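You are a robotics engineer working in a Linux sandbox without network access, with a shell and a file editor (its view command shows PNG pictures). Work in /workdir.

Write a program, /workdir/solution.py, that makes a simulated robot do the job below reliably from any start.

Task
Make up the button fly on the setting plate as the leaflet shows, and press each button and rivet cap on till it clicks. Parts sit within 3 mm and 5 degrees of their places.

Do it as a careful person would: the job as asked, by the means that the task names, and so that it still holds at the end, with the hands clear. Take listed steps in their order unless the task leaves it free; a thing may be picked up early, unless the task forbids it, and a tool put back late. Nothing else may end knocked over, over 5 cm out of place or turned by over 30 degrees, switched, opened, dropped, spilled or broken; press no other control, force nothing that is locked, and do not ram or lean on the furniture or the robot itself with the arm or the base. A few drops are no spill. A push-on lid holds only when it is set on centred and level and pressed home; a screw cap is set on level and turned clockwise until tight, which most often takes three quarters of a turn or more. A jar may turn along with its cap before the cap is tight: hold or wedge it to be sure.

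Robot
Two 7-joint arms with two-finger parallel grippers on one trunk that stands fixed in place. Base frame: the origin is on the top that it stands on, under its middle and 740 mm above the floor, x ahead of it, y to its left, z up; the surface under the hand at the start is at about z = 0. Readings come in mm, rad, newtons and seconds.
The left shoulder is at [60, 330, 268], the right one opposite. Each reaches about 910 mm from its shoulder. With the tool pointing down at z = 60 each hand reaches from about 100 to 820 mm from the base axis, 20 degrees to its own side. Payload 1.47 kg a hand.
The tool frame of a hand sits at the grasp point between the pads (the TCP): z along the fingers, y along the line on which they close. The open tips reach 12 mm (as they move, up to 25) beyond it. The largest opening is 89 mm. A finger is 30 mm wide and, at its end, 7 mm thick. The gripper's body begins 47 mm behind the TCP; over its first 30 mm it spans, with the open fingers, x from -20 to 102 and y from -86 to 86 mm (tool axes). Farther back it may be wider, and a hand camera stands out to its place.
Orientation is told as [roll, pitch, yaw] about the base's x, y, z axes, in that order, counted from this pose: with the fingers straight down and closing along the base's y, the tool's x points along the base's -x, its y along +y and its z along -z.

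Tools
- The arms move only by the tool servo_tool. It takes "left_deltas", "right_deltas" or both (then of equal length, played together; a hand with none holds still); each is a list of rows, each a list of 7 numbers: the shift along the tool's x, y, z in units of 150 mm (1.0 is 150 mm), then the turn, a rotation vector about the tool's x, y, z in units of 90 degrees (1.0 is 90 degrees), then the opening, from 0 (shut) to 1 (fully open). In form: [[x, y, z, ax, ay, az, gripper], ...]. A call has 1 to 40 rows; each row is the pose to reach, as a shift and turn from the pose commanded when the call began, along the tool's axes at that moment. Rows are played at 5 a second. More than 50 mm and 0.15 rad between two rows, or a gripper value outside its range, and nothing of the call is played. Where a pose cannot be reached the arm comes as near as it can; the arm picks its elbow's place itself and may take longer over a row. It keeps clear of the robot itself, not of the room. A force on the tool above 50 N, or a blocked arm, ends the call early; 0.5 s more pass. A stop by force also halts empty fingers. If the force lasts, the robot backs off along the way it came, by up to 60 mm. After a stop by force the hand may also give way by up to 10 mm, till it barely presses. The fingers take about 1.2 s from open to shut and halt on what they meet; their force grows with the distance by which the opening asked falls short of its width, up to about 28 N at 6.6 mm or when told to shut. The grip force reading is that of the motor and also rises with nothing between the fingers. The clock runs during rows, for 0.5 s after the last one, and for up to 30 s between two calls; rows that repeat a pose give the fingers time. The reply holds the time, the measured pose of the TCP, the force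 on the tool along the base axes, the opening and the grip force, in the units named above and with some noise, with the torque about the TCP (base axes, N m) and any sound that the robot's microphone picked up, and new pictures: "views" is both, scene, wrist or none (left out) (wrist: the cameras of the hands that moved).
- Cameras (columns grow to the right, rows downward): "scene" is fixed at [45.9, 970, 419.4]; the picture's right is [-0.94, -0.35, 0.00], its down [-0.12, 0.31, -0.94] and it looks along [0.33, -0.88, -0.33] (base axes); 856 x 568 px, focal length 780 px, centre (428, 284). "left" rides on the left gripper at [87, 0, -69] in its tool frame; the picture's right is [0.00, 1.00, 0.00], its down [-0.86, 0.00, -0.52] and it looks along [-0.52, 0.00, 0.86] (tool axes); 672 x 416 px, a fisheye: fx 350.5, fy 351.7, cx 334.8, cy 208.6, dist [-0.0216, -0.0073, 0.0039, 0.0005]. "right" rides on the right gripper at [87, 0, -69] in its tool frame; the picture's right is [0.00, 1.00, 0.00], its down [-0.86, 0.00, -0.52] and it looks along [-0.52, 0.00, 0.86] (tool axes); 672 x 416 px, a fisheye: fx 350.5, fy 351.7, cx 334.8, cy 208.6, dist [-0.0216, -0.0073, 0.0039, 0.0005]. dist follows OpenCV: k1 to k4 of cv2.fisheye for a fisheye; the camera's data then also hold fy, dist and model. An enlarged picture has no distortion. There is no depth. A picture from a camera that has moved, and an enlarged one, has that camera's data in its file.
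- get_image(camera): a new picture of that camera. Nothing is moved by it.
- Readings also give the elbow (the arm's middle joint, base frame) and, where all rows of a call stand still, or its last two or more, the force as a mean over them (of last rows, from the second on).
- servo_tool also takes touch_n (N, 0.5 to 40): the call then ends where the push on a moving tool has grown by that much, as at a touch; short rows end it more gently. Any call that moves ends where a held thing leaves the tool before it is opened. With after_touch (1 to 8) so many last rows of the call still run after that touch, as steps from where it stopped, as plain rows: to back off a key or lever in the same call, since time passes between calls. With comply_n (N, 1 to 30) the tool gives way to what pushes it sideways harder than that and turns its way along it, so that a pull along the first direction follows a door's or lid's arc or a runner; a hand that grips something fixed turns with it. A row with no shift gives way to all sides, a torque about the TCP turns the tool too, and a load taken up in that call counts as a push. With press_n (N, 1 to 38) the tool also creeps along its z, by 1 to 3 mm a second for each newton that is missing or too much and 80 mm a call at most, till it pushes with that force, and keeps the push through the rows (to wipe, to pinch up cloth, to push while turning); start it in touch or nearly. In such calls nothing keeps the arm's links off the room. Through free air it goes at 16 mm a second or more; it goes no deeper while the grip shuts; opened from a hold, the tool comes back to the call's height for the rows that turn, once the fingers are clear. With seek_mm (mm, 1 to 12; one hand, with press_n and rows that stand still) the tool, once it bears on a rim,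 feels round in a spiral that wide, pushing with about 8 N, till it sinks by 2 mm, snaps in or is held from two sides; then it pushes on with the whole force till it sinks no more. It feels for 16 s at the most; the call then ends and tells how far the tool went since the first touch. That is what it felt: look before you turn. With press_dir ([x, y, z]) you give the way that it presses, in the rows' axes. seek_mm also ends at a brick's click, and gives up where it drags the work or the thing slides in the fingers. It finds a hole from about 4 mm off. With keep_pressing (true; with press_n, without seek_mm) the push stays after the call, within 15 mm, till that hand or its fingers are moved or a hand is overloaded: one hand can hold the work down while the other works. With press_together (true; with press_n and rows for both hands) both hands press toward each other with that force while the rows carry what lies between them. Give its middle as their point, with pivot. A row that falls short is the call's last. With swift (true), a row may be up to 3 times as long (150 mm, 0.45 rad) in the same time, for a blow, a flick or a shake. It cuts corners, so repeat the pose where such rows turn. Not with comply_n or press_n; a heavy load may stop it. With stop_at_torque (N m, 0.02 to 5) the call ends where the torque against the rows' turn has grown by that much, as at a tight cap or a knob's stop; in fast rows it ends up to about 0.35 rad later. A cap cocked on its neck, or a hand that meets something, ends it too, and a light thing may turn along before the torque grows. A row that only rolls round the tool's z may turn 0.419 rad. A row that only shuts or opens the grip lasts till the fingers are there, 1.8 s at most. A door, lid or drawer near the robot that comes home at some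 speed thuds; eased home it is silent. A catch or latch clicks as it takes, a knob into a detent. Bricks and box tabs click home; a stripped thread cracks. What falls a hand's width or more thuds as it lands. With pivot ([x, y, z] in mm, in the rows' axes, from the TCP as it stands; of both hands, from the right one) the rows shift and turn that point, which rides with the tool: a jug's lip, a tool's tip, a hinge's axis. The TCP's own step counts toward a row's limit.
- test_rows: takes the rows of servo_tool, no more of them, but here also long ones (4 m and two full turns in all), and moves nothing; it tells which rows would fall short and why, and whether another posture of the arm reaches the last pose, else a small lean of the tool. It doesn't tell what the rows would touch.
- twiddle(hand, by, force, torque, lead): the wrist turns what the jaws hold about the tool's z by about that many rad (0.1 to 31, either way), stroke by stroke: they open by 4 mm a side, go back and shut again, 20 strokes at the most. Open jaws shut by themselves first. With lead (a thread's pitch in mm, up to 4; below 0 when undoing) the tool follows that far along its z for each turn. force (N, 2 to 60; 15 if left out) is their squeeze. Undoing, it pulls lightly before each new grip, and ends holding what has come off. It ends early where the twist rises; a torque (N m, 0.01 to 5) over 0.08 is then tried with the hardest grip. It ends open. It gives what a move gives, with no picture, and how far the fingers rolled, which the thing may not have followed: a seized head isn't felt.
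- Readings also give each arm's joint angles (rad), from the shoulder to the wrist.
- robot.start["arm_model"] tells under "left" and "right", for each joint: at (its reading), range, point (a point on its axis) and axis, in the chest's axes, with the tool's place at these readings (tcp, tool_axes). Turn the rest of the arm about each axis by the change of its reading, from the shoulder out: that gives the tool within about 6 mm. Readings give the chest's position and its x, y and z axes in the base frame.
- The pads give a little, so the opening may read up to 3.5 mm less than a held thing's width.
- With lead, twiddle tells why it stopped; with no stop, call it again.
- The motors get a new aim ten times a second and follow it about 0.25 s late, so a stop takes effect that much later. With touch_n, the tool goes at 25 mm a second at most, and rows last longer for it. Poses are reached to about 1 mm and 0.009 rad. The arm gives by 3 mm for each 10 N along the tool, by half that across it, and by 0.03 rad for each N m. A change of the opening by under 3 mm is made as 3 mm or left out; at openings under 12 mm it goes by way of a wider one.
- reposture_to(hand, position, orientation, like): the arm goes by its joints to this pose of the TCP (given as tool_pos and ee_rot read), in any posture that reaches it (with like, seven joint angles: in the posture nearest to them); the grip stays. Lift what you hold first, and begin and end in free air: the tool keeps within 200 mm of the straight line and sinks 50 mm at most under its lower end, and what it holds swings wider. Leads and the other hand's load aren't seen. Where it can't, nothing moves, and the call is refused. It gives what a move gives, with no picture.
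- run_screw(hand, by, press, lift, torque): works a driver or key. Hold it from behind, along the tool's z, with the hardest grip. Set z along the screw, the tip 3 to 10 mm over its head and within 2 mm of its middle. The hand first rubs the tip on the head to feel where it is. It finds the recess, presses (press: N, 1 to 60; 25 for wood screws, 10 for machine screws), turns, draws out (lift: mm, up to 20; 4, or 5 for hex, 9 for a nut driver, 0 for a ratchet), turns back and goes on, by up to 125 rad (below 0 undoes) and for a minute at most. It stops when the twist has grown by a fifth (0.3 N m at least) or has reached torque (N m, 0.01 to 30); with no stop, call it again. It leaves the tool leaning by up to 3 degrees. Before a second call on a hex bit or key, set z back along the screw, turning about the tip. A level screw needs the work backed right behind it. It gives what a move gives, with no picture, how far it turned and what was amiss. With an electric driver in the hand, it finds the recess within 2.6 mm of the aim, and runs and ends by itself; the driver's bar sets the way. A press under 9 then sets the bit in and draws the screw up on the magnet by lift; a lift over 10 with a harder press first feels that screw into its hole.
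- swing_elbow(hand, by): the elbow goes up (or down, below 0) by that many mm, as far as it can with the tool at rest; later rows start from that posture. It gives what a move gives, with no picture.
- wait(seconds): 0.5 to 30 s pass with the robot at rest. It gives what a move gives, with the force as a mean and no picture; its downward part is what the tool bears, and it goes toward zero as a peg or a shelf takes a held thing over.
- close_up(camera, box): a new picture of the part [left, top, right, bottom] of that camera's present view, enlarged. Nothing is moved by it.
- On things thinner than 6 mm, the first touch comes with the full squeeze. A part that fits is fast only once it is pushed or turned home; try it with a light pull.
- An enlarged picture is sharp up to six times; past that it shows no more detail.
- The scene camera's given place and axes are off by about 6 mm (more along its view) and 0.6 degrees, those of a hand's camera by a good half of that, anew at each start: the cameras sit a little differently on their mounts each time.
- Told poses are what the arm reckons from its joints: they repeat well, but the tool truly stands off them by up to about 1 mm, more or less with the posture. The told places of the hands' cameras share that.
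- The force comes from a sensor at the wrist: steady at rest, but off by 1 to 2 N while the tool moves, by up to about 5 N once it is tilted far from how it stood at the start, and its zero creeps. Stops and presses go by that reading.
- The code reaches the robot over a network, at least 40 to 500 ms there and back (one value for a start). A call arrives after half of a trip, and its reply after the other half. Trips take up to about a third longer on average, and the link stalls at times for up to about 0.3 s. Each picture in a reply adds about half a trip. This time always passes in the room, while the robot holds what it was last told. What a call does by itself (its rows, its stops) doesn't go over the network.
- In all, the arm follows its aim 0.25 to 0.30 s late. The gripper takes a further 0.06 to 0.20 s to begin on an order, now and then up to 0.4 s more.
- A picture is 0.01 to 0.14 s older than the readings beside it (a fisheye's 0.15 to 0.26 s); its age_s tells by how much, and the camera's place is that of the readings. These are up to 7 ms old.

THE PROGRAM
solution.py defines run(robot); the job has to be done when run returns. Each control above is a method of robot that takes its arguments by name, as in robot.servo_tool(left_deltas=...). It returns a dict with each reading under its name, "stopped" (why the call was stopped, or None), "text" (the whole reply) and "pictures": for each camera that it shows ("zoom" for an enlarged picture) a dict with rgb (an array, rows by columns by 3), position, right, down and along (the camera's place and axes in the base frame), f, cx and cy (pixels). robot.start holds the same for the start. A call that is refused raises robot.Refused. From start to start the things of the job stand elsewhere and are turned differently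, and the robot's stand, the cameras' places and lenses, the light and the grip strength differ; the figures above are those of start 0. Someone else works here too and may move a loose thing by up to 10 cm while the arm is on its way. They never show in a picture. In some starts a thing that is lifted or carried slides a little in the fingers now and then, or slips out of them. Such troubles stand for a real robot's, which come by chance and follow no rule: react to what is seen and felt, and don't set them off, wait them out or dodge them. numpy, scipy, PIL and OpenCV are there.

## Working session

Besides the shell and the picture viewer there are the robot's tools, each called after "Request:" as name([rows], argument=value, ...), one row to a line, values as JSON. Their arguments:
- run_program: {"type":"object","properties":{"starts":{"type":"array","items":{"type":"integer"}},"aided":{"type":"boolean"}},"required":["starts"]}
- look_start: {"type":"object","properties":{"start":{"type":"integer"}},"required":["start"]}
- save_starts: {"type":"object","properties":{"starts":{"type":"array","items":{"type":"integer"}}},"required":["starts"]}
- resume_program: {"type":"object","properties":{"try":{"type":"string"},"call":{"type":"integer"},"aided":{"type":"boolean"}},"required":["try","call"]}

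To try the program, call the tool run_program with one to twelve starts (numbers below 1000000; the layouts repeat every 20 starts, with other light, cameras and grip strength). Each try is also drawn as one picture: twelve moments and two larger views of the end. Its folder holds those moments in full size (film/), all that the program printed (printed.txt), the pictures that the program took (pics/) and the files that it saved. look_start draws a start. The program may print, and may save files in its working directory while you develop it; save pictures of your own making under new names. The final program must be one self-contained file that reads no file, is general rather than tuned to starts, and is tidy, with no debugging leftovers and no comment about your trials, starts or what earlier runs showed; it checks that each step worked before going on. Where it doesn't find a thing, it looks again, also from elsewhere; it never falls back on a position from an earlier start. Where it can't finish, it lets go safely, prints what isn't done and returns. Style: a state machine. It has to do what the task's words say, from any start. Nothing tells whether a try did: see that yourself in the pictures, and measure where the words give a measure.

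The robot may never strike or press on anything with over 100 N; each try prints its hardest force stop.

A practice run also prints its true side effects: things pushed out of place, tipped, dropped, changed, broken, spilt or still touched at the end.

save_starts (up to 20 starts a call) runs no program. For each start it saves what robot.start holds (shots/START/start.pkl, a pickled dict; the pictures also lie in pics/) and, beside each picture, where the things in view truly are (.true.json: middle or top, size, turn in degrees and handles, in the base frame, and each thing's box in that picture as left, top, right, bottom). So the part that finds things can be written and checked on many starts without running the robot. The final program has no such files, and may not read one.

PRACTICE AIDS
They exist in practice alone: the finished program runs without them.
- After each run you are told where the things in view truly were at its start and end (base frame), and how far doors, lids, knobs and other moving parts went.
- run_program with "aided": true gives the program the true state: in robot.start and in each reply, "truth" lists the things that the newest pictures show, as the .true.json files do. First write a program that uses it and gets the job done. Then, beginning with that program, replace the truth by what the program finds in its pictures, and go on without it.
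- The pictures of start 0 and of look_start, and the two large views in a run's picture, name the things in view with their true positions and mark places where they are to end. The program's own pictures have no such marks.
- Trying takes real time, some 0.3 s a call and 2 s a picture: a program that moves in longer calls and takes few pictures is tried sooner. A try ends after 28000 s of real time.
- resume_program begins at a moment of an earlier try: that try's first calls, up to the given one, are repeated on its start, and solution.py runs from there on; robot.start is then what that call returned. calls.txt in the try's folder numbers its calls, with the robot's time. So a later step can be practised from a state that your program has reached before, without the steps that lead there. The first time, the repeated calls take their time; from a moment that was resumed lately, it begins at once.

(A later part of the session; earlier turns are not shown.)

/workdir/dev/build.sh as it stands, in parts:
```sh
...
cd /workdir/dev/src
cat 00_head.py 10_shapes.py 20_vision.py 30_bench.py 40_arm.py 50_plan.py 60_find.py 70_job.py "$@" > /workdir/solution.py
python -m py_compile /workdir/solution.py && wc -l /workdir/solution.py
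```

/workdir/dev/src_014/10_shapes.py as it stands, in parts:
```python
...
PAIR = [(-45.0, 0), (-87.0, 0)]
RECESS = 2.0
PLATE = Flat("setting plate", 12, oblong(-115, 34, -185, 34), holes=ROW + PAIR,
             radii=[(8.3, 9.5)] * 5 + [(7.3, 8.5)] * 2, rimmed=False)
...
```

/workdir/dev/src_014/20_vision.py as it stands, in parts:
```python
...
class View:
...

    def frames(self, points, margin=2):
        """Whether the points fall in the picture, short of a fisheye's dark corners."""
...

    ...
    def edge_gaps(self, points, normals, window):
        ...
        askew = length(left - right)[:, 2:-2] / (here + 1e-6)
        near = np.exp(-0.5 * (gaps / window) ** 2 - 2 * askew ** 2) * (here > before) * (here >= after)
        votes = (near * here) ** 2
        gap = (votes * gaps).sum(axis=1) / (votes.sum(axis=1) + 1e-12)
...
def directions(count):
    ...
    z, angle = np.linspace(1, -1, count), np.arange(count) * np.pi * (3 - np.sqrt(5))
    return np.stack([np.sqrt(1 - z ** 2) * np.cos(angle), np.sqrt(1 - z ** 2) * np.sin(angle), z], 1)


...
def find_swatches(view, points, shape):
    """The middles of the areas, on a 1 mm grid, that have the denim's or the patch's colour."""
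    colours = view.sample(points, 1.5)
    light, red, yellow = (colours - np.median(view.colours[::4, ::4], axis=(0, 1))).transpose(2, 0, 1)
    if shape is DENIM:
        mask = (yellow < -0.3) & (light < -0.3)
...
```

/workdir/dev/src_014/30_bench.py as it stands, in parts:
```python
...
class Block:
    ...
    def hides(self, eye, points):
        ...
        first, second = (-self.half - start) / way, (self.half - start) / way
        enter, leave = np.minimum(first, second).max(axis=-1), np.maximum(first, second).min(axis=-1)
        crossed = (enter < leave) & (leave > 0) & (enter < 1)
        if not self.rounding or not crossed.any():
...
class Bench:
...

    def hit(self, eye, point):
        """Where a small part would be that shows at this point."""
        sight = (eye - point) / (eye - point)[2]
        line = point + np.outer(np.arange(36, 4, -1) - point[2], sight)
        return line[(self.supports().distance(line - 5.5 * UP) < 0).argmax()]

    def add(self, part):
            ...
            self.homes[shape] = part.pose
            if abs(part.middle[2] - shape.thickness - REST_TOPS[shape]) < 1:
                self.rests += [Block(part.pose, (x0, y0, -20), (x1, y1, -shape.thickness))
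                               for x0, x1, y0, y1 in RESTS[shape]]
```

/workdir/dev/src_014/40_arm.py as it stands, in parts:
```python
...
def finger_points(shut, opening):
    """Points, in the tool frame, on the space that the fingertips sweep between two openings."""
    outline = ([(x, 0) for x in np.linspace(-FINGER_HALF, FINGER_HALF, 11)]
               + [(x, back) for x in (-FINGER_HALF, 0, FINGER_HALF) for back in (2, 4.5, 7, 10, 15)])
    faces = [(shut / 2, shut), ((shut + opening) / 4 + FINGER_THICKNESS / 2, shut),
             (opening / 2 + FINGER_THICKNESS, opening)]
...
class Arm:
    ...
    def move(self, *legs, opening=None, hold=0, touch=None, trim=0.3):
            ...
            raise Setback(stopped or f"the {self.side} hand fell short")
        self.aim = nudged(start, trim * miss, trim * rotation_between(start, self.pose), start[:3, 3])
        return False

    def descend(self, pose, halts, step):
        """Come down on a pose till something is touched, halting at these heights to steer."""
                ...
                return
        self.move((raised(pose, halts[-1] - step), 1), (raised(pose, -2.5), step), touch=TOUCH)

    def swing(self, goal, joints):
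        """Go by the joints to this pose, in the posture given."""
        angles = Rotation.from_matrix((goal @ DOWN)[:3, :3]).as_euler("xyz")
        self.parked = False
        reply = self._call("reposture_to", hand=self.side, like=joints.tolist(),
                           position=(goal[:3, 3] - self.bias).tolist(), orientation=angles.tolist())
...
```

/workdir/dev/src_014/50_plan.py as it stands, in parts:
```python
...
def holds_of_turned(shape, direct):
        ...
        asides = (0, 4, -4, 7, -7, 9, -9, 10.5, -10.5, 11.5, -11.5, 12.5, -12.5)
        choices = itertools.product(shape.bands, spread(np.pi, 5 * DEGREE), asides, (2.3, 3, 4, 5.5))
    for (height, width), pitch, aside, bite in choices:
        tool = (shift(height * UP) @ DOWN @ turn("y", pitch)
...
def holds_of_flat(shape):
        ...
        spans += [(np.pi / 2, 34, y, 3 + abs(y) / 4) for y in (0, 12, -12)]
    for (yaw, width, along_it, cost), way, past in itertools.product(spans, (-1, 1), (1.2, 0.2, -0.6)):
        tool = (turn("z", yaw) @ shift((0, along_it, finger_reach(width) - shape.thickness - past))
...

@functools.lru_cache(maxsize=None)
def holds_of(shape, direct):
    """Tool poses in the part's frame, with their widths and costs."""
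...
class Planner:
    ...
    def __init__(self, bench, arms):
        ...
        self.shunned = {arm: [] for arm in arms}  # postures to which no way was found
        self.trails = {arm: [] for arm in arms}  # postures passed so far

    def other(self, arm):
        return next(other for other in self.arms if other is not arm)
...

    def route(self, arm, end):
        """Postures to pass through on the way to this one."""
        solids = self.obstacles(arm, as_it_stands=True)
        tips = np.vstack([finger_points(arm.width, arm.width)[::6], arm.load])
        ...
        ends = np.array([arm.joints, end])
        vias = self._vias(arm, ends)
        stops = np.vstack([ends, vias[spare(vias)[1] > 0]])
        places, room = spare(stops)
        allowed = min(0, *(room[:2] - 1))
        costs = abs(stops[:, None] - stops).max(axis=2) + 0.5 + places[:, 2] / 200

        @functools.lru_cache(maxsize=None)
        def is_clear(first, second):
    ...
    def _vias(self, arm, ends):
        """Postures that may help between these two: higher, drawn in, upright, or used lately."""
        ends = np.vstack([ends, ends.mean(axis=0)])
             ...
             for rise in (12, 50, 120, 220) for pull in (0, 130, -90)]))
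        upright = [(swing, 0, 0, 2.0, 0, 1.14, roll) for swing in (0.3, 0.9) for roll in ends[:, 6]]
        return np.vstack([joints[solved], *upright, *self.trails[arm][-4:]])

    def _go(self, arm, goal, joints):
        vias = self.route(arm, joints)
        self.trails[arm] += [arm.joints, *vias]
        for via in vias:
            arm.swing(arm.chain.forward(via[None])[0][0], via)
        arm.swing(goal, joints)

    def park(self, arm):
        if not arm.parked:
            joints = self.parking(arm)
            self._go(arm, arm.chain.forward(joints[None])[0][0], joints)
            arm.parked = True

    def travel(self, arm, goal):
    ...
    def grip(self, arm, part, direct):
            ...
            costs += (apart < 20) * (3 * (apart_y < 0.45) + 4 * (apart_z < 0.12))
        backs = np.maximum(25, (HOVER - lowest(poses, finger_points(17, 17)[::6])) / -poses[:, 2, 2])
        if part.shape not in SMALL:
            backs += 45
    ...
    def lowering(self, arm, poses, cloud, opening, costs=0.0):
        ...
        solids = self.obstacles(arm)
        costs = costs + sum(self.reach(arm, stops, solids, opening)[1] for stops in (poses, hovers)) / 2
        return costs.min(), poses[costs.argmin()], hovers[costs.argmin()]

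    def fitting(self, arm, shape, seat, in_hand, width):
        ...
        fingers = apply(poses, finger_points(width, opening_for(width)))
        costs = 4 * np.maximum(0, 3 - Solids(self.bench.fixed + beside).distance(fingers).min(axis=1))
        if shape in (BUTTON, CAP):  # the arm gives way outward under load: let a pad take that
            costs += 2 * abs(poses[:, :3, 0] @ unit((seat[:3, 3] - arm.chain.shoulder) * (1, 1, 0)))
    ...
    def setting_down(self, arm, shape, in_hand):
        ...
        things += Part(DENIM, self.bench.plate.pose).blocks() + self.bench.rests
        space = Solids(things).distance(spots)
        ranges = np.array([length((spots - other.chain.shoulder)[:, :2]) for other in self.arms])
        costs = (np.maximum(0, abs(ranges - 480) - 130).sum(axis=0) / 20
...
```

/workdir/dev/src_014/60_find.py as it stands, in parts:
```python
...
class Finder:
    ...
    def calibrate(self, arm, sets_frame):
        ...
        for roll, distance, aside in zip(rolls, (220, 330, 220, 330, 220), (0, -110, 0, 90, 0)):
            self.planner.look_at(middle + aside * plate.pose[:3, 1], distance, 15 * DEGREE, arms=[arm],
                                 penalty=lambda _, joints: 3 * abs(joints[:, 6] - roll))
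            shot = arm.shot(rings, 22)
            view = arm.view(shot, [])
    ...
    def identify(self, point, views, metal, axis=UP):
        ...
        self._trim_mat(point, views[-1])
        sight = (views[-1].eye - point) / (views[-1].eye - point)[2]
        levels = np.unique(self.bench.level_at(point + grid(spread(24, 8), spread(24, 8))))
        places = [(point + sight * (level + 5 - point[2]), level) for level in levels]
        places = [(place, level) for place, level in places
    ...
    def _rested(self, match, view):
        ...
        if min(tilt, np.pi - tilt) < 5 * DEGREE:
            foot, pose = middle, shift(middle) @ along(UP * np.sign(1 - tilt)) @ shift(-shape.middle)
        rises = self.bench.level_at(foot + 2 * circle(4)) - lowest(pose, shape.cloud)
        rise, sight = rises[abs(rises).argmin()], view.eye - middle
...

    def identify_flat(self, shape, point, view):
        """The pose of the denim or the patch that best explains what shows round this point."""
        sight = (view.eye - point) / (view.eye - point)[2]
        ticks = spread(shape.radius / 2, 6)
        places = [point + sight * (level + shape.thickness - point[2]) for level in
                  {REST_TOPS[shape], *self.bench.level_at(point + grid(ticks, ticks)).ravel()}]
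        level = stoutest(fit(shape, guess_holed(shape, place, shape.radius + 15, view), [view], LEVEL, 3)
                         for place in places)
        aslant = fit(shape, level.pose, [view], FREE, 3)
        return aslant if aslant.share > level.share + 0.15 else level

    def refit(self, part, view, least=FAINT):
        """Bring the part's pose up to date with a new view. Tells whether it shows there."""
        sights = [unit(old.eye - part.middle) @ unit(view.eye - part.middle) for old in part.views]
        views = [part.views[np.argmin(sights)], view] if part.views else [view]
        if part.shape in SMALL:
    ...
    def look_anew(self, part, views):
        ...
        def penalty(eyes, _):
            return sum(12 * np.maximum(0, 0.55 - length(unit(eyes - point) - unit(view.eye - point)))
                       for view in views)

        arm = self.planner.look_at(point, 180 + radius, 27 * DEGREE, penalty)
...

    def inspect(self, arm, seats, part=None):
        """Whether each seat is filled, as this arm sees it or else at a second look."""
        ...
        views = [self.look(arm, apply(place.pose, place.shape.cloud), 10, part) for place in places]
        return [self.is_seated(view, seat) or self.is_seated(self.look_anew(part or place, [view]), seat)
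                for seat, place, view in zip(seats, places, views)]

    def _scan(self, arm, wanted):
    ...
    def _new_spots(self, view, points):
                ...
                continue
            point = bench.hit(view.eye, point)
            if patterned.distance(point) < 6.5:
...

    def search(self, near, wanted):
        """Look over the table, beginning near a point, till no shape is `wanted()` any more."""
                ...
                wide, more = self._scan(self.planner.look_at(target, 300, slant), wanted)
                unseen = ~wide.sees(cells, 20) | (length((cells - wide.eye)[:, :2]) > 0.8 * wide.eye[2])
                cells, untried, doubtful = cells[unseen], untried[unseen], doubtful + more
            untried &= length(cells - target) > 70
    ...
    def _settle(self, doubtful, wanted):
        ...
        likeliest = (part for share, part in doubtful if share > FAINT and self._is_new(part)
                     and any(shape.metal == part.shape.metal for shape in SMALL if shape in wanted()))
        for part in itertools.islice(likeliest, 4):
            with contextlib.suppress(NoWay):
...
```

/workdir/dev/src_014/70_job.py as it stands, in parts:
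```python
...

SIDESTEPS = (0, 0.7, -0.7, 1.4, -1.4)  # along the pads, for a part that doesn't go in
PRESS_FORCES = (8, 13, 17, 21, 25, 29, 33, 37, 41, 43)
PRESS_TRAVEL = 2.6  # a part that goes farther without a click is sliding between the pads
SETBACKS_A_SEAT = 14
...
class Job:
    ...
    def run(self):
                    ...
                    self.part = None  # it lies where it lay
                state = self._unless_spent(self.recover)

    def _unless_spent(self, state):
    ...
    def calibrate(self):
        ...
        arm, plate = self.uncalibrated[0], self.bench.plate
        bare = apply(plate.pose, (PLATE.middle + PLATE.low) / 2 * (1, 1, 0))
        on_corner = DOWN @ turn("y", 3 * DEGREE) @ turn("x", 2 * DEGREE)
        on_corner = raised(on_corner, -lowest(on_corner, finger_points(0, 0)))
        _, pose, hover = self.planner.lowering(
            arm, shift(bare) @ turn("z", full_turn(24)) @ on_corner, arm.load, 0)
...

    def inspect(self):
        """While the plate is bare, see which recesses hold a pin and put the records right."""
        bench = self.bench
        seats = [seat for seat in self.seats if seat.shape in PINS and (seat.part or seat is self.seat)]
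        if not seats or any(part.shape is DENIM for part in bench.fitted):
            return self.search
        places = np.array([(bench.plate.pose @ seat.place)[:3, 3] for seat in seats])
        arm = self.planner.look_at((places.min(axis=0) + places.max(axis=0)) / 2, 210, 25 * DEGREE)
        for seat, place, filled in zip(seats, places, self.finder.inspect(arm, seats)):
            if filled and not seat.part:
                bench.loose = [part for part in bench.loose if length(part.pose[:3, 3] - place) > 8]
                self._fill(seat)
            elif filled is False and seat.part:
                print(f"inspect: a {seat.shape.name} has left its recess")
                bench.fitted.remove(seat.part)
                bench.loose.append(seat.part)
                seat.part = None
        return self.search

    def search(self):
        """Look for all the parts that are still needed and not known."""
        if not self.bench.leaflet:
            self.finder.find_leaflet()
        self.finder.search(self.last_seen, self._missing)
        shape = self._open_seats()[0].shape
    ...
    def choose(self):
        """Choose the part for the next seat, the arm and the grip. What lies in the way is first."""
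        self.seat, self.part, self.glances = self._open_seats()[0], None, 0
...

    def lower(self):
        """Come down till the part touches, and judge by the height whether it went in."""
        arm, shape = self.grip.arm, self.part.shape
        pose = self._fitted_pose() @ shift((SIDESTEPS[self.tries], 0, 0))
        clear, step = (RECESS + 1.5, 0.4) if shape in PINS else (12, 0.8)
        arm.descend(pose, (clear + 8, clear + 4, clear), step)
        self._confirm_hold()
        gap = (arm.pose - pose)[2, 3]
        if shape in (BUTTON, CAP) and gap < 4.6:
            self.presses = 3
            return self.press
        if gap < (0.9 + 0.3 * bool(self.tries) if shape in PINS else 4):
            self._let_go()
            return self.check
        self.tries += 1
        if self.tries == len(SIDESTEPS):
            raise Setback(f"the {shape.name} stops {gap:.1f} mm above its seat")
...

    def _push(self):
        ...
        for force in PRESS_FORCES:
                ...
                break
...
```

```bash
cd /workdir/dev; cat > e15.py <<'E'
from ed import *
# ---- rests are always noted at the first sighting
sub('30_bench.py','''            if abs(part.middle[2] - shape.thickness - REST_TOPS[shape]) < 1:
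                self.rests += [Block(part.pose, (x0, y0, -20), (x1, y1, -shape.thickness))
                               for x0, x1, y0, y1 in RESTS[shape]]
''','''            self.rests += [Block(part.pose, (x0, y0, -20), (x1, y1, -shape.thickness))
                           for x0, x1, y0, y1 in RESTS[shape]]
''')
between('60_find.py','    def identify_flat(','    def refit(','''    def identify_flat(self, shape, point, view):
        """The pose of the denim or the patch that best explains what shows round this point.
        At first sight, from too far off to tell its height, it is taken to lie on its rests."""
        known, ticks = shape in self.bench.homes, spread(shape.radius / 2, 6)
        levels = {REST_TOPS[shape]}
        if known:
            levels.update(self.bench.level_at(point + grid(ticks, ticks)).ravel())
        places = [view.at_height(point, level + shape.thickness) for level in levels]
        guesses = [guess_holed(shape, place, shape.radius + 15, view) for place in places]
        level = fit_among(shape, guesses, view, LEVEL, 3)
        free = fit(shape, level.pose, [view], FREE, 3)
        aslant = known and free.share > level.share + 0.15 and tilt_of(free.pose) > 3 * DEGREE
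        return free if aslant else level

''')
sub('60_find.py','''        sight = (views[-1].eye - point) / (views[-1].eye - point)[2]
''','')
sub('60_find.py','[(point + sight * (level + 5 - point[2]), level) for level in levels]','[(views[-1].at_height(point, level + 5), level) for level in levels]')
sub('20_vision.py','''    def frames(self''','''    def at_height(self, point, height):
        """Where the line of sight to a point passes this height."""
        return point + (self.eye - point) * (height - point[2]) / (self.eye - point)[2]

    def frames(self''')
sub('30_bench.py','''    def hit(self, eye, point):
        """Where a small part would be that shows at this point."""
        sight = (eye - point) / (eye - point)[2]
        line = point + np.outer(np.arange(36, 4, -1) - point[2], sight)
''','''    def hit(self, view, point):
        """Where a small part would be that shows at this point."""
        line = view.at_height(point, np.arange(36, 4, -1)[:, None])
''')
sub('60_find.py','bench.hit(view.eye, point)','bench.hit(view, point)')

# ---- descend ends at a given height
between('40_arm.py','    def descend(','    def swing(','''    def descend(self, pose, halts, step, end=-2.5):
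        """Come down on a pose till something is touched, halting at these heights to steer."""
        for height in halts:
            if self.move((raised(pose, height), 3), touch=TOUCH, trim=0.7):
                return
        self.move((raised(pose, halts[-1] - step), 1), (raised(pose, end), step), touch=TOUCH)

''')

# ---- routes are planned again from each posture reached
sub('50_plan.py','''    def route(self, arm, end):
        """Postures to pass through on the way to this one."""
''','''    def route(self, arm, end, hints=()):
        """Postures to pass through on the way to this one; the hints may be among them."""
''')
sub('50_plan.py','''        vias = self._vias(arm, ends)
''','''        vias = np.vstack([self._vias(arm, ends), *hints])
''')
sub('50_plan.py','''0.5 + places[:, 2] / 200
''','''0.5 + places[:, 2] / 200
        costs += abs(stops[:, 1]) < 0.1  # with the upper arm plumb, the posture is ill defined
''')
sub('50_plan.py','''        upright = [(swing, 0, 0, 2.0, 0, 1.14, roll) for swing in (0.3, 0.9) for roll in ends[:, 6]]
        return np.vstack([joints[solved], *upright, *self.trails[arm][-4:]])
''','''        aloft = [(swing, lean, 0, 2 - lean, 0, np.pi - 2, roll)
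                 for swing in (0.3, 0.9) for lean in (-0.25, 0.25) for roll in ends[:, 6]]
        return np.vstack([joints[solved], *aloft, *self.trails[arm][-4:]])
''')
sub('50_plan.py','higher, drawn in, upright, or used lately','higher, drawn in, aloft, or used lately')
between('50_plan.py','    def _go(','    def park(','''    def _go(self, arm, goal, joints):
        """Go to a pose and posture, planning the rest of the way anew from each stop."""
        vias = self.route(arm, joints)
        for _ in range(8):
            self.trails[arm].append(arm.joints)
            if not len(vias):
                arm.swing(goal, joints)
                return
            arm.swing(arm.chain.forward(vias[:1])[0][0], vias[0])
            vias = self.route(arm, joints, vias[1:])
        raise NoWay(f"the {arm.side} arm does not get there")

''')
sub('50_plan.py','''        self.trails = {arm: [] for arm in arms}  # postures passed so far
''','''        self.trails = {arm: [] for arm in arms}  # postures passed so far
        self.taken = []  # spots that looked free, but where something was felt
''')
sub('50_plan.py','''        space = Solids(things).distance(spots)
''','''        things += [pillar(shift(spot), 10, -FAR, FAR) for spot in self.taken]
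        space = Solids(things).distance(spots)
''')

# ---- job
sub('70_job.py','''SIDESTEPS = (0, 0.7, -0.7, 1.4, -1.4)  # along the pads, for a part that doesn't go in
''','''# Shifts in the tool's axes, tried in turn for a part that doesn't go in.
SIDESTEPS = np.array([(0, 0, 0), (0.7, 0, 0), (-0.7, 0, 0), (1.4, 0, 0), (-1.4, 0, 0),
                      (0, 0.7, 0), (0, -0.7, 0)])
FLAT_RELEASE = 3.0  # denim and patch are let go this high on the pins, with the fingertips clear
''')
sub('70_job.py','''PRESS_TRAVEL = 2.6''','''CAP_PINCH = 17  # pushed harder than this, a cap slides between the pads
PRESS_TRAVEL = 2.6''')
sub('70_job.py','''        bare = apply(plate.pose, (PLATE.middle + PLATE.low) / 2 * (1, 1, 0))
        on_corner = DOWN @ turn("y", 3 * DEGREE) @ turn("x", 2 * DEGREE)
        on_corner = raised(on_corner, -lowest(on_corner, finger_points(0, 0)))
''','''        bare = apply(plate.pose, BARE_SPOT)
        leaning = DOWN @ turn("y", 6 * DEGREE) @ turn("x", 5 * DEGREE)
        on_corner = shift(-min(apply(leaning, finger_points(0, 0)), key=UP.dot)) @ leaning
''')
sub('10_shapes.py','''RECESS = 2.0
''','''BARE_SPOT = (-66, -133, 0)  # on the plate, well away from its recesses and edges
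RECESS = 2.0
''')
between('70_job.py','    def inspect(','    def search(','''    def inspect(self):
        """See whether the uppermost parts on the plate still sit right; put the records right."""
        bench = self.bench
        top = bench.fitted[-1].shape if bench.fitted else TACK
        seats = [seat for seat in self.seats if (seat.part or seat is self.seat)
                 and seat.shape in (PINS if top in PINS else (top,))]
        if not seats or top in (BUTTON, CAP):
            return self.search
        places = np.array([(bench.plate.pose @ seat.place)[:3, 3] for seat in seats])
        middle = (places.min(axis=0) + places.max(axis=0)) / 2 + bench.plate.pose[:3, :3] @ top.middle
        arm = self.planner.look_at(middle, 210, 25 * DEGREE)
        following = self.search
        for seat, place, filled in zip(seats, places, self.finder.inspect(arm, seats)):
            if filled and not seat.part:
                bench.loose = [old for old in bench.loose if length(old.pose[:3, 3] - place) > 8]
                self._fill(seat)
            elif filled is False and seat.part:
                print(f"inspect: a {seat.shape.name} has left its seat")
                bench.fitted.remove(seat.part)
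                bench.loose.append(seat.part)
                seat.part, following = None, self.search if top in PINS else self.inspect
        return following

''')
sub('70_job.py','''touch=TOUCH)
        self._let_go()
        if shape in SMALL:
''','''touch=TOUCH)
        if shape in SMALL and (arm.pose - pose)[2, 3] > 7 and len(self.planner.taken) < 3:
            self.planner.taken.append(apply(pose @ self.in_hand, shape.middle))
            raise Setback(f"something lies where the {shape.name} was to stand")
        self._let_go()
        if shape in SMALL:
''')
between('70_job.py','    def lower(','        self.tries += 1','''    def lower(self):
        """Come down onto the seat, and judge by the height reached whether the part went in."""
        arm, shape = self.grip.arm, self.part.shape
        pose = self._fitted_pose() @ shift(SIDESTEPS[self.tries] * (1 if shape in SMALL else 1.6))
        clear, step = (RECESS + 1.5, 0.4) if shape in PINS else (12, 0.8)
        arm.descend(pose, (clear + 8, clear + 4, clear), step,
                    -2.5 if shape in SMALL else FLAT_RELEASE)
        self._confirm_hold()
        gap = (arm.pose - pose)[2, 3]
        if gap < (0.9 + 0.3 * bool(self.tries) if shape in PINS else 4.6):
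            if shape in (BUTTON, CAP):
                self.presses = 3
                return self.press
            self._let_go()
            return self.check
''')
sub('40_arm.py','step, end=-2.5):','step, end):')
sub('70_job.py','arm.descend(top, (11, 7, 4), 0.4)','arm.descend(top, (11, 7, 4), 0.4, -2.5)')
sub('70_job.py','def _push(self):','def _push(self, most=np.inf):')
sub('70_job.py','if arm.clicked or (start - sunk)','if arm.clicked or force > most or (start - sunk)')
sub('70_job.py','''        self._push()
        self._let_go()''','''        self._push(CAP_PINCH if self.part.shape is CAP else np.inf)
        self._let_go()''')
E
python e15.py && ./build.sh 90_debug.py; awk 'length>100 {print FILENAME": "FNR": "length}' src/[0-7]*.py; cat t_plan.py; cat t_base.py | head -40; cat env.py
```

```text
2092 /workdir/solution.py
src/20_vision.py: 86: 103
src/20_vision.py: 160: 101
src/20_vision.py: 220: 101
src/20_vision.py: 259: 102
src/30_bench.py: 26: 101
src/40_arm.py: 22: 101
src/40_arm.py: 189: 102
src/50_plan.py: 35: 101
src/50_plan.py: 58: 103
src/50_plan.py: 275: 101
src/50_plan.py: 311: 104
src/50_plan.py: 321: 102
src/60_find.py: 74: 103
src/60_find.py: 138: 101
src/60_find.py: 189: 101
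src/60_find.py: 235: 105
src/60_find.py: 249: 102
src/60_find.py: 306: 104
src/60_find.py: 319: 102
src/70_job.py: 104: 102
src/70_job.py: 142: 101
src/70_job.py: 422: 101
exec(open('/workdir/dev/env.py').read())
class Fake:
    class Refused(Exception): pass
    def __init__(s,n): s.start=pickle.load(open(f'/workdir/shots/{n}/start.pkl','rb'))
def swing(arm,goal,joints):
    arm.parked=False; arm.pose=arm.aim=goal; arm.joints=joints; arm.n=getattr(arm,'n',0)+1
Arm.swing=swing; Arm.rest=lambda s:None
def world(n):
    job=Job(Fake(n)); b=job.bench; c=corner(n)
    b.plate=Part(PLATE,shift(c)); b.mat=Part(MAT,shift(c+(-6,-73,-12))); b.leaflet=Part(LEAFLET,shift(c+(168,-85,-19))@turn('y',-LEAFLET_SLOPE))
    for t in things(n):
        sh=NAMES.get(t['name'])
        if sh is DENIM: b.add(Part(sh,shift(c+(78.5,219,6))))
        elif sh is PATCH: b.add(Part(sh,shift(c+(94,-271.4,3))@turn('z',np.pi/2)))
        elif sh:
            p=shift(t['centre'])@turn('z',t['yaw']*DEGREE)@turn('y',t['tilt']*DEGREE)@shift(-sh.middle)
            low=lowest(p,sh.cloud); b.add(Part(sh,raised(p,b.level_at(np.array(t["centre"],float))-low)))
    for a in job.arms: a.width=a.opening=0
    return job
if __name__=='__main__':
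  for n in map(int,sys.argv[1:]):
    job=world(n); P=job.planner; b=job.bench; t0=time.time()
    print('start',n,[a.pose[:3,3].round().tolist() for a in job.arms])
    pt=np.array([320.,80,0])
    a=P.look_at(pt,490,10*DEGREE,arms=job.arms[:1],penalty=lambda eyes,_:(pt[0]-eyes[:,0])/10)
    print('  overview eye',(a.pose@a.mount)[:3,3],[x.n for x in job.arms])
    line=[]
    for seat in job.seats:
        job.seat=seat; t=time.time(); parts=[p for p in b.loose if p.shape is seat.shape]
        if not parts: line.append('none'); continue
        for rep in range(3):
            g=job._best_grip(parts)
            if not g: line.append('NOGRIP %s %s'%(seat.shape.name,[p.middle.round().tolist() for p in parts])); break
            try:
                n0=sum(x.n for x in job.arms); a=g.arm
                P.travel(a,g.hover); a.width=g.width; ih=inverse(g.pose)@g.part.pose; a.load=apply(ih,seat.shape.cloud); b.loose.remove(g.part)
                if g.direct: c,pose,hover=P.fitting(a,seat.shape,b.plate.pose@seat.place,ih,g.width)
                else: c,pose,hover=P.setting_down(a,seat.shape,ih)
                P.travel(a,hover); a.load=np.zeros((0,3))
            except Setback as e: line.append('SETBACK %s %s'%(e,g.part.middle)); a.load=np.zeros((0,3)); break
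            line.append('%s%s%s %.0f/%.0f/%d'%(seat.shape.name[-3:],a.side[0].upper(),'' if g.direct else '*%d>%d'%(tilt_of(g.part.pose)/DEGREE,tilt_of(pose@ih)/DEGREE),g.cost,c,sum(x.n for x in job.arms)-n0))
            if g.direct: g.part.pose=b.plate.pose@seat.place; b.fitted.append(g.part); break
            end=pose@ih; m=apply(end,seat.shape.middle)*(1,1,0); m[2]=b.level_at(m)
            if tilt_of(end)<seat.shape.steady: g.part.pose=shift(m)
            else:
                q=shift(m)@turn('y',{TACK:118,POST:110,BUTTON:53,CAP:90}[seat.shape]*DEGREE); g.part.pose=raised(q,m[2]-lowest(q,seat.shape.cloud))
            b.loose.append(g.part); parts=[g.part]
    print('  ',', '.join(line),' %.0fs'%(time.time()-t0))
exec(open('/workdir/dev/t_plan.py').read().split("if __name__")[0])
def clear(job,a,q,w):
    o=job.planner.other(a); tools,links=a.chain.balls(q[None]); c,r=hand_balls(w); P=np.vstack([links[0],apply(tools,c)[0]]); Rr=np.r_[Chain.RADII,r]
    B=job.planner.obstacles(a).body.blocks; names=['pole','foot','box','Rfl','Rbase','Lfl','Lbase']+['o%d'%i for i in range(15)]+['ohand']
    M=np.array([b.distance(P)-Rr for b in B]); M[:,:4]=999
    k=np.argsort(M.ravel())[:3]; return ' '.join('%s/%d:%.0f'%(names[i],j,M[i,j]) for i,j in zip(*np.unravel_index(k,M.shape)))
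if __name__=='__main__':
  job=world(16)
  for q in ([1.39,.9,0,1.15,0,1.1,-2.71],[1.38,.83,0,1.27,0,1.04,-.71],[1.38,.76,0,1.4,0,.99,1.91],[1.44,.2,0,1.91,-.17,.75,.5]): print(q,clear(job,job.arms[1],np.array(q),14))
  R=job.arms[0]; print(R.chain.balls(job.planner.parking(R)[None])[1][0].round().tolist())
  for n in range(20):
    job=world(n)
    for p in job.bench.loose:
        if p.shape in SMALL and min(length((p.middle-a.chain.shoulder)[:2]) for a in job.arms)<175:
            print(n,p.shape.name,p.middle.round(),'%.0f'%(tilt_of(p.pose)/DEGREE))
            for a in job.arms:
                for d in (True,False):
                    g=job.planner.grip(a,p,d)
                    if g: print('     ',a.side,d,'cost %.1f lean %.0f w%.0f'%(g.cost,tilt_of(g.pose@DOWN)/DEGREE,g.width),clear(job,a,a.chain.solve(g.pose[None])[0][0],14),'|',clear(job,a,a.chain.solve(g.hover[None])[0][0],14)); break
import sys,pickle,time,glob,json,os; sys.path.insert(0,'/workdir/dev')
for f in sorted(glob.glob('/workdir/dev/src/[0-7]*.py')): exec(compile(open(f).read(),f,'exec'))
from pic import load; from mont import mont; from truth import things
np.set_printoptions(suppress=True,precision=2,linewidth=200)
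class No:
    blocks=[]
    def hide(s,e,p): return np.zeros(p.shape[:-1],bool)
def paint(im,v,shape,pose,col=(0,255,0)):
    P,t,w=shape.outline(pose,v.eye)
    for u in v.pixels(P[v.sees(P)]): cv2.circle(im,tuple((u*16).astype(int).tolist()),14,col,-1,16,4)
    return im
def draw(v,shape,pose,size=280):
    im=paint(v.rgb[:,:,::-1].copy(),v,shape,pose)
    return cv2.getRectSubPix(im,(size,size),tuple(v.pixels(apply(pose,shape.middle)))) if size else im
NAMES={'button tack':TACK,'rivet post':POST,'jeans button':BUTTON,'rivet cap':CAP,'leather patch':PATCH,'denim fly piece':DENIM}
def corner(s):
    p=[t for t in things(s) if t['name']=='leather patch'][0]['centre']; return np.array([p[0]-94,p[1]+271.4,21])
```

```bash
cd /workdir/dev; diff -rq src src_014; grep -n "FLAT_RELEASE\|CAP_PINCH\|BARE_SPOT\|taken\b\|at_height" src/*.py | cut -c1-150
```

```text
Files src/10_shapes.py and src_014/10_shapes.py differ
Files src/20_vision.py and src_014/20_vision.py differ
Files src/30_bench.py and src_014/30_bench.py differ
Files src/40_arm.py and src_014/40_arm.py differ
Files src/50_plan.py and src_014/50_plan.py differ
Files src/60_find.py and src_014/60_find.py differ
Files src/70_job.py and src_014/70_job.py differ
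src/10_shapes.py:121:BARE_SPOT = (-66, -133, 0)  # on the plate, well away from its recesses and edges
src/20_vision.py:37:    def at_height(self, point, height):
src/30_bench.py:121:        line = view.at_height(point, np.arange(36, 4, -1)[:, None])
src/40_arm.py:153:        """Shift the frame in which this arm's readings are taken."""
src/50_plan.py:8:REGRIP_COST = 15.0  # of a grip after which the part has to be set down and taken again
src/50_plan.py:98:        self.taken = []  # spots that looked free, but where something was felt
src/50_plan.py:335:        things += [pillar(shift(spot), 10, -FAR, FAR) for spot in self.taken]
src/60_find.py:117:        places = [(views[-1].at_height(point, level + 5), level) for level in levels]
src/60_find.py:147:        At first sight, from too far off to tell its height, it is taken to lie on its rests."""
src/60_find.py:152:        places = [view.at_height(point, level + shape.thickness) for level in levels]
src/70_job.py:8:FLAT_RELEASE = 3.0  # denim and patch are let go this high on the pins, with the fingertips clear
src/70_job.py:10:CAP_PINCH = 17  # pushed harder than this, a cap slides between the pads
src/70_job.py:79:        bare = apply(plate.pose, BARE_SPOT)
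src/70_job.py:262:        if shape in SMALL and (arm.pose - pose)[2, 3] > 7 and len(self.planner.taken) < 3:
src/70_job.py:263:            self.planner.taken.append(apply(pose @ self.in_hand, shape.middle))
src/70_job.py:318:                    -2.5 if shape in SMALL else FLAT_RELEASE)
src/70_job.py:351:        self._push(CAP_PINCH if self.part.shape is CAP else np.inf)
```

```bash
cd /workdir/dev; cat > e16.py <<'E'
from ed import *
sub('20_vision.py','''        near = np.exp(-0.5 * (gaps / window) ** 2 - 2 * askew ** 2) * (here > before) * (here >= after)
''','''        peaks = (here > before) & (here >= after)
        near = np.exp(-0.5 * (gaps / window) ** 2 - 2 * askew ** 2) * peaks
''')
sub('20_vision.py','''    return np.stack([np.sqrt(1 - z ** 2) * np.cos(angle), np.sqrt(1 - z ** 2) * np.sin(angle), z], 1)
''','''    radius = np.sqrt(1 - z ** 2)
    return np.stack([radius * np.cos(angle), radius * np.sin(angle), z], axis=1)
''')
sub('20_vision.py','''    colours = view.sample(points, 1.5)
    light, red, yellow = (colours - np.median(view.colours[::4, ::4], axis=(0, 1))).transpose(2, 0, 1)
''','''    usual = np.median(view.colours[::4, ::4], axis=(0, 1))
    light, red, yellow = (view.sample(points, 1.5) - usual).transpose(2, 0, 1)
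''')
sub('30_bench.py','''        enter, leave = np.minimum(first, second).max(axis=-1), np.maximum(first, second).min(axis=-1)
''','''        enter = np.minimum(first, second).max(axis=-1)
        leave = np.maximum(first, second).min(axis=-1)
''')
sub('40_arm.py','''    outline = ([(x, 0) for x in np.linspace(-FINGER_HALF, FINGER_HALF, 11)]
               + [(x, back) for x in (-FINGER_HALF, 0, FINGER_HALF) for back in (2, 4.5, 7, 10, 15)])
''','''    outline = [(x, 0) for x in np.linspace(-FINGER_HALF, FINGER_HALF, 11)]
    outline += itertools.product((-FINGER_HALF, 0, FINGER_HALF), (2, 4.5, 7, 10, 15))
''')
sub('40_arm.py','''        self.aim = nudged(start, trim * miss, trim * rotation_between(start, self.pose), start[:3, 3])
''','''        twist = rotation_between(start, self.pose)
        self.aim = nudged(start, trim * miss, trim * twist, start[:3, 3])
''')
sub('50_plan.py','''        choices = itertools.product(shape.bands, spread(np.pi, 5 * DEGREE), asides, (2.3, 3, 4, 5.5))
''','''        pitches = spread(np.pi, 5 * DEGREE)
        choices = itertools.product(shape.bands, pitches, asides, (2.3, 3, 4, 5.5))
''')
between('50_plan.py','    for (yaw, width, along_it, cost), way, past','@functools.lru_cache(maxsize=None)\ndef holds_of(','''    depths = (1.2, 0.2, -0.6)  # of the fingertips below its underside
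    for (yaw, width, along_it, cost), way, depth in itertools.product(spans, (-1, 1), depths):
        tool = (turn("z", yaw) @ shift((0, along_it, finger_reach(width) - shape.thickness - depth))
                @ turn("z", way * np.pi / 2) @ DOWN)
        yield tool, width, cost + 3 * (depths[0] - depth)


''')
sub('50_plan.py','''        backs = np.maximum(25, (HOVER - lowest(poses, finger_points(17, 17)[::6])) / -poses[:, 2, 2])
''','''        rises = HOVER - lowest(poses, finger_points(17, 17)[::6])
        backs = np.maximum(25, rises / -poses[:, 2, 2])
''')
sub('50_plan.py','''        costs = costs + sum(self.reach(arm, stops, solids, opening)[1] for stops in (poses, hovers)) / 2
''','''        for stops in (poses, hovers):
            costs = costs + self.reach(arm, stops, solids, opening)[1] / 2
''')
sub('50_plan.py','''        costs = 4 * np.maximum(0, 3 - Solids(self.bench.fixed + beside).distance(fingers).min(axis=1))
''','''        gaps = Solids(self.bench.fixed + beside).distance(fingers).min(axis=1)
        costs = 4 * np.maximum(0, 3 - gaps)
''')
sub('60_find.py','''            self.planner.look_at(middle + aside * plate.pose[:3, 1], distance, 15 * DEGREE, arms=[arm],
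                                 penalty=lambda _, joints: 3 * abs(joints[:, 6] - roll))
''','''            self.planner.look_at(middle + aside * plate.pose[:3, 1], distance, 15 * DEGREE,
                                 lambda _, joints: 3 * abs(joints[:, 6] - roll), [arm])
''')
sub('60_find.py','''            foot, pose = middle, shift(middle) @ along(UP * np.sign(1 - tilt)) @ shift(-shape.middle)
''','''            foot = middle
            pose = shift(middle) @ along(UP * np.sign(1 - tilt)) @ shift(-shape.middle)
''')
sub('60_find.py','''            return sum(12 * np.maximum(0, 0.55 - length(unit(eyes - point) - unit(view.eye - point)))
                       for view in views)
''','''            angles = (length(unit(eyes - point) - unit(view.eye - point)) for view in views)
            return sum(12 * np.maximum(0, 0.55 - angle) for angle in angles)
''')
sub('60_find.py','''        return [self.is_seated(view, seat) or self.is_seated(self.look_anew(part or place, [view]), seat)
''','''        return [self.is_seated(view, seat)
                or self.is_seated(self.look_anew(part or seat.part or place, [view]), seat)
''')
sub('60_find.py','''                unseen = ~wide.sees(cells, 20) | (length((cells - wide.eye)[:, :2]) > 0.8 * wide.eye[2])
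''','''                too_far = length((cells - wide.eye)[:, :2]) > 0.8 * wide.eye[2]
                unseen = too_far | ~wide.sees(cells, 20)
''')
sub('60_find.py','''                     and any(shape.metal == part.shape.metal for shape in SMALL if shape in wanted()))
''','''                     and part.shape.metal in [shape.metal for shape in SMALL if shape in wanted()])
''')
sub('70_job.py','''        middle = (places.min(axis=0) + places.max(axis=0)) / 2 + bench.plate.pose[:3, :3] @ top.middle
        arm = self.planner.look_at(middle, 210, 25 * DEGREE)
''','''        middles = places + bench.plate.pose[:3, :3] @ top.middle
        middle = (middles.min(axis=0) + middles.max(axis=0)) / 2
        arm = self.planner.look_at(middle, 210, 25 * DEGREE)
''')
sub('70_job.py','Choose the part for the next seat, the arm and the grip. What lies in the way is first.','Choose a part for the next seat, the arm and the grip. What lies in the way is first.')
sub('70_job.py','''                arm.move((raised(arm.aim, -min(lowest(arm.aim, arm.load) + 3, 150)), 4), touch=TOUCH)
''','''                drop = min(lowest(arm.aim, arm.load) + 3, 150)
                arm.move((raised(arm.aim, -drop), max(1, drop / 38)), touch=TOUCH)
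''')
sub('70_job.py','''                state = self._unless_spent(self.recover)
''','''                state = None if state == self.finish else self._unless_spent(self.recover)
''')
E
python e16.py && ./build.sh 90_debug.py; awk 'length>100 {print FILENAME": "FNR": "length}' src/[0-7]*.py
(timeout 560 python t_plan.py 0 1 2 3 4 5 6 7 8 9 > p0.txt 2>&1 &) ; timeout 560 python t_plan.py 10 11 12 13 14 15 16 17 18 19 > p1.txt 2>&1; sleep 5; cat p0.txt p1.txt | cut -c1-420
```

```text
2106 /workdir/solution.py
src/20_vision.py: 222: 101
src/60_find.py: 251: 102
start 0 [[418.0, -199.0, 266.0], [372.0, 120.0, 347.0]]
  overview eye [405.09  80.   482.56] [1, 1]
   ackR 1/0/2, ackR 1/0/2, ackR 1/0/2, ackL 9/1/4, ackL 5/0/2, ostR 5/0/3, ostR 0/0/2, nimL 6/1/3, tchR 6/1/3, tonR 1/1/2, tonR 1/0/2, tonR 1/1/2, tonR 1/0/2, tonR 1/1/2, capR 1/0/2, capR 1/1/2  9s
start 1 [[336.0, -201.0, 356.0], [387.0, 56.0, 349.0]]
  overview eye [405.09  80.   482.56] [1, 1]
   ackR 1/0/2, ackR 1/0/2, ackR 1/0/2, ackL 5/0/4, ackL 0/0/2, ostL 0/0/2, ostL 2/2/2, nimL 1/0/2, tchL 2/1/2, tonL 1/0/2, tonL 0/0/2, tonL 0/0/2, tonL 0/0/2, tonL 1/0/2, capL 4/1/3, capR 6/1/3  9s
start 2 [[438.0, -306.0, 279.0], [443.0, 134.0, 252.0]]
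  overview eye [405.09  80.   482.56] [1, 1]
   ackR 1/1/2, ackR 1/0/2, ackR 1/0/2, ackL 7/0/4, ackL 0/0/2, ostR 5/0/3, ostR 1/0/2, nimL 6/1/3, tchR 5/1/3, tonR 1/1/2, tonR 1/0/2, tonR 1/0/2, tonR 1/0/2, tonR*180>92 56/35/3, tonR*52>1 18/1/4, tonR 2/0/3, capR 1/1/2, NOGRIP rivet cap [[435.0, -183.0, 6.0]]  15s
start 3 [[385.0, -258.0, 327.0], [390.0, 36.0, 331.0]]
  overview eye [405.09  80.   482.56] [1, 1]
   ackR 1/0/2, ackR 1/0/2, ackR 1/0/2, ackL 5/0/4, ackL*0>1 17/1/2, ackL 0/0/2, ostL 2/2/2, none, nimL 1/0/2, tchR 5/0/3, tonR 1/1/2, tonR 1/0/2, tonR 0/0/2, tonR 1/0/2, tonL 5/0/4, capL 2/2/2, capR 6/1/3  10s
start 4 [[416.0, -360.0, 354.0], [384.0, 80.0, 298.0]]
  overview eye [405.09  80.   482.56] [1, 1]
   ackR 1/0/2, ackR 1/0/2, ackR 1/0/2, ackL 5/0/4, ackL 1/0/2, ostL 0/0/2, ostL 1/1/2, nimL 1/0/2, tchL 2/1/2, tonL 1/0/2, tonL 0/0/2, tonL 0/0/2, tonL 1/1/2, tonL 2/1/2, capL 1/1/2, NOGRIP rivet cap [[206.0, 17.0, 6.0]]  10s
start 5 [[396.0, -395.0, 273.0], [390.0, 35.0, 310.0]]
  overview eye [405.09  80.   482.56] [1, 1]
   ackR 1/0/2, ackR 1/0/2, ackR 1/0/2, ackL 6/0/4, ackL*0>1 22/1/2, ackL 2/0/2, ostL 2/2/2, ostR 5/0/3, nimL 5/0/3, tchR 9/0/3, tonR 1/0/2, tonR 1/0/2, tonR 0/0/2, tonR 1/0/2, tonL 6/1/4, capR 5/1/3, capR 1/1/2  11s
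start 6 [[444.0, -218.0, 274.0], [374.0, 114.0, 315.0]]
  overview eye [405.09  80.   482.56] [1, 1]
   ackR 1/1/2, ackR 1/0/2, ackL 5/0/4, ackL 0/0/2, ackL*0>1 18/1/2, ackL 0/0/2, ostR 5/0/3, NOGRIP rivet post [[474.0, 13.0, 3.0]], nimL 6/1/3, tchR 6/1/3, tonR 1/1/2, tonR 1/0/2, tonR 1/0/2, tonR 0/0/2, tonR 1/0/2, capR 6/1/2, NOGRIP rivet cap [[385.0, -183.0, 6.0]]  11s
start 7 [[471.0, -252.0, 249.0], [422.0, 190.0, 282.0]]
  overview eye [405.09  80.   482.56] [1, 1]
   ackR 1/1/2, ackR 1/0/2, ackL 5/0/4, ackL 5/0/2, ackL*118>88 52/33/2, ackL*118>47 42/24/3, ackL*118>42 40/19/4, ostR 5/0/3, ostR 0/0/2, nimL 6/1/3, tchR 6/1/3, tonR 1/0/2, tonR 1/1/2, tonR 1/0/2, tonR 0/0/2, tonR 0/0/2, capR 1/1/2, capR 6/0/2  11s
start 8 [[430.0, -475.0, 268.0], [462.0, -16.0, 351.0]]
  overview eye [405.09  80.   482.56] [1, 1]
   ackR 1/0/2, ackL 5/0/4, ackL 0/0/2, ackL 1/1/2, ackL*0>1 22/1/2, ackL 2/0/2, ostL 1/1/2, ostL 2/2/2, nimL 1/0/2, tchL 2/2/2, tonL 1/0/2, tonL 0/0/2, tonL 0/0/2, tonL 1/0/2, tonR 5/1/3, capR 2/0/2, capR 2/1/2  10s
start 9 [[376.0, -270.0, 316.0], [458.0, 63.0, 260.0]]
  overview eye [405.09  80.   482.56] [1, 1]
   ackR 1/0/2, ackR 1/0/2, ackR 1/0/2, ackL 5/1/4, ackL 0/0/2, ostL 1/1/2, ostL*0>2 22/1/2, ostL 3/1/2, nimL 1/0/2, tchL 2/1/2, tonL 1/1/2, tonL 1/1/2, tonL 1/0/2, tonL 1/1/2, tonL*50>1 23/1/3, tonL 1/1/3, capL 1/1/2, capL 2/2/2  11s
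start 10 [[437.0, -328.0, 292.0], [460.0, 49.0, 271.0]]
  overview eye [405.09  80.   482.56] [1, 1]
   ackR 1/0/2, ackR 1/0/2, ackR 1/0/2, ackL 5/0/4, ackL 0/0/2, ostL 0/0/2, ostL 2/2/2, nimL 2/0/2, tchL 2/1/2, tonL 1/0/2, tonL 0/0/2, tonL 1/1/2, tonR 6/0/3, tonR*180>92 56/35/2, tonR*52>1 17/1/4, tonR 2/0/3, capR 1/0/2, capR 2/1/2  13s
start 11 [[435.0, -297.0, 280.0], [387.0, 61.0, 292.0]]
  overview eye [405.09  80.   482.56] [1, 1]
   ackR 1/1/2, ackR 1/0/2, ackR 1/0/2, ackL 5/1/4, ackL 3/1/2, ostL 0/0/2, ostL 1/1/2, nimL 2/0/2, tchL 2/1/2, tonL 1/0/2, tonL 1/1/2, tonL 1/1/2, tonR 5/1/3, NOGRIP button [[517.0, -130.0, 7.0]], capR 2/1/2, NOGRIP rivet cap [[519.0, -170.0, 6.0]]  10s
start 12 [[366.0, -138.0, 344.0], [431.0, 167.0, 247.0]]
  overview eye [405.09  80.   482.56] [1, 1]
   ackR 1/0/2, ackR 1/0/2, ackR 1/0/2, ackL 5/1/4, ackL 1/0/2, ostR 5/0/3, ostR 0/0/2, nimL 6/1/3, tchR 6/1/3, tonR 1/1/2, tonR 1/0/2, tonR 1/0/2, tonR 1/0/2, tonR 1/0/2, capR 1/0/2, capR 1/1/2  10s
start 13 [[428.0, -176.0, 273.0], [349.0, 178.0, 353.0]]
  overview eye [405.09  80.   482.56] [1, 1]
   ackR 1/0/2, ackR 1/0/2, ackR 1/0/2, ackL 5/0/4, ackL*118>48 43/23/3, ackL*118>42 40/19/4, ackL 1/0/3, ostL 1/1/2, ostR 5/0/3, nimL 5/0/3, tchL 2/2/2, tonL 1/0/2, tonL 1/1/2, tonL 1/0/2, tonL 1/1/2, tonL 1/0/2, capL 2/1/2, capR 5/1/3  12s
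start 14 [[463.0, -345.0, 297.0], [389.0, 46.0, 279.0]]
  overview eye [405.09  80.   482.56] [1, 1]
   ackR 1/0/2, ackR 1/0/2, ackR 1/0/2, ackL 5/0/4, ackL 3/0/2, ostL 2/1/2, ostR 5/0/3, nimL 5/0/3, tchR 6/0/3, tonR 1/0/2, tonR 1/1/2, tonL 6/1/4, tonL*12>2 19/1/2, tonL 1/0/2, NOGRIP button [[153.0, -42.0, 7.0]], capL 2/2/2, capR 6/1/3  12s
start 15 [[386.0, -255.0, 294.0], [378.0, 104.0, 344.0]]
  overview eye [405.09  80.   482.56] [1, 1]
   ackR 1/0/2, ackR 1/0/2, ackR 1/0/2, ackL 8/0/4, NOGRIP tack [[278.0, -238.0, 8.0]], ostL 1/1/2, ostL 2/2/2, nimL 1/0/2, tchL 2/1/2, tonL 1/0/2, tonL 0/0/2, tonL 1/1/2, tonL 1/1/2, tonL 11/1/2, capL 1/1/2, capL 2/2/2  10s
start 16 [[383.0, -259.0, 350.0], [386.0, 66.0, 324.0]]
  overview eye [405.09  80.   482.56] [1, 1]
   ackR 1/0/2, ackR 1/0/2, ackR 1/0/2, ackL 5/1/4, ackL*0>1 19/1/2, ackL 0/0/2, ostL 1/1/2, ostL 2/2/2, nimL 1/0/2, tchL 2/1/2, tonL 1/1/2, tonL 1/1/2, tonL 1/1/2, tonL 1/1/2, tonL 1/1/2, capL 1/1/2, NOGRIP rivet cap [[398.0, -234.0, 6.0]]  11s
start 17 [[358.0, -158.0, 356.0], [439.0, 146.0, 275.0]]
  overview eye [405.09  80.   482.56] [1, 1]
   ackR 1/1/2, ackR 1/0/2, ackR 2/0/2, ackL 7/0/4, ackL*0>1 18/1/2, ackL 0/0/2, ostR 5/0/3, ostR 0/0/2, nimL 6/1/3, tchR 6/1/3, tonR 1/1/2, tonR 1/0/2, tonR 1/0/2, tonR 1/0/2, tonR 1/0/2, capR 1/1/2, capR*0>1 21/0/2, capR 1/1/2  11s
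start 18 [[406.0, -221.0, 317.0], [373.0, 118.0, 356.0]]
  overview eye [405.09  80.   482.56] [1, 1]
   ackR 1/0/2, ackR 1/0/2, ackR 1/0/2, ackL 5/0/4, ackL 1/0/2, ostL 0/0/2, ostL 1/1/2, nimL 2/0/2, tchL 2/1/2, tonL 1/0/2, tonL 0/0/2, tonL 0/0/2, tonL 2/1/2, tonL 2/0/2, capL 1/1/2, NOGRIP rivet cap [[514.0, -115.0, 6.0]]  9s
start 19 [[353.0, -171.0, 352.0], [437.0, 152.0, 282.0]]
  overview eye [405.09  80.   482.56] [1, 1]
   ackR 1/1/2, ackR 1/0/2, ackL 5/0/4, ackL*0>2 17/1/2, ackL 0/0/2, ackL*0>2 19/1/2, ackL 1/0/2, ostR 5/0/3, ostR 0/0/2, nimL 6/1/3, tchR 5/1/3, tonR 1/1/2, tonR 1/0/4, tonR 1/0/2, tonR 0/0/2, tonR*52>1 24/1/3, tonR 2/0/3, capR 1/1/2, capR*0>2 18/1/2, capR 1/1/2  14s
```

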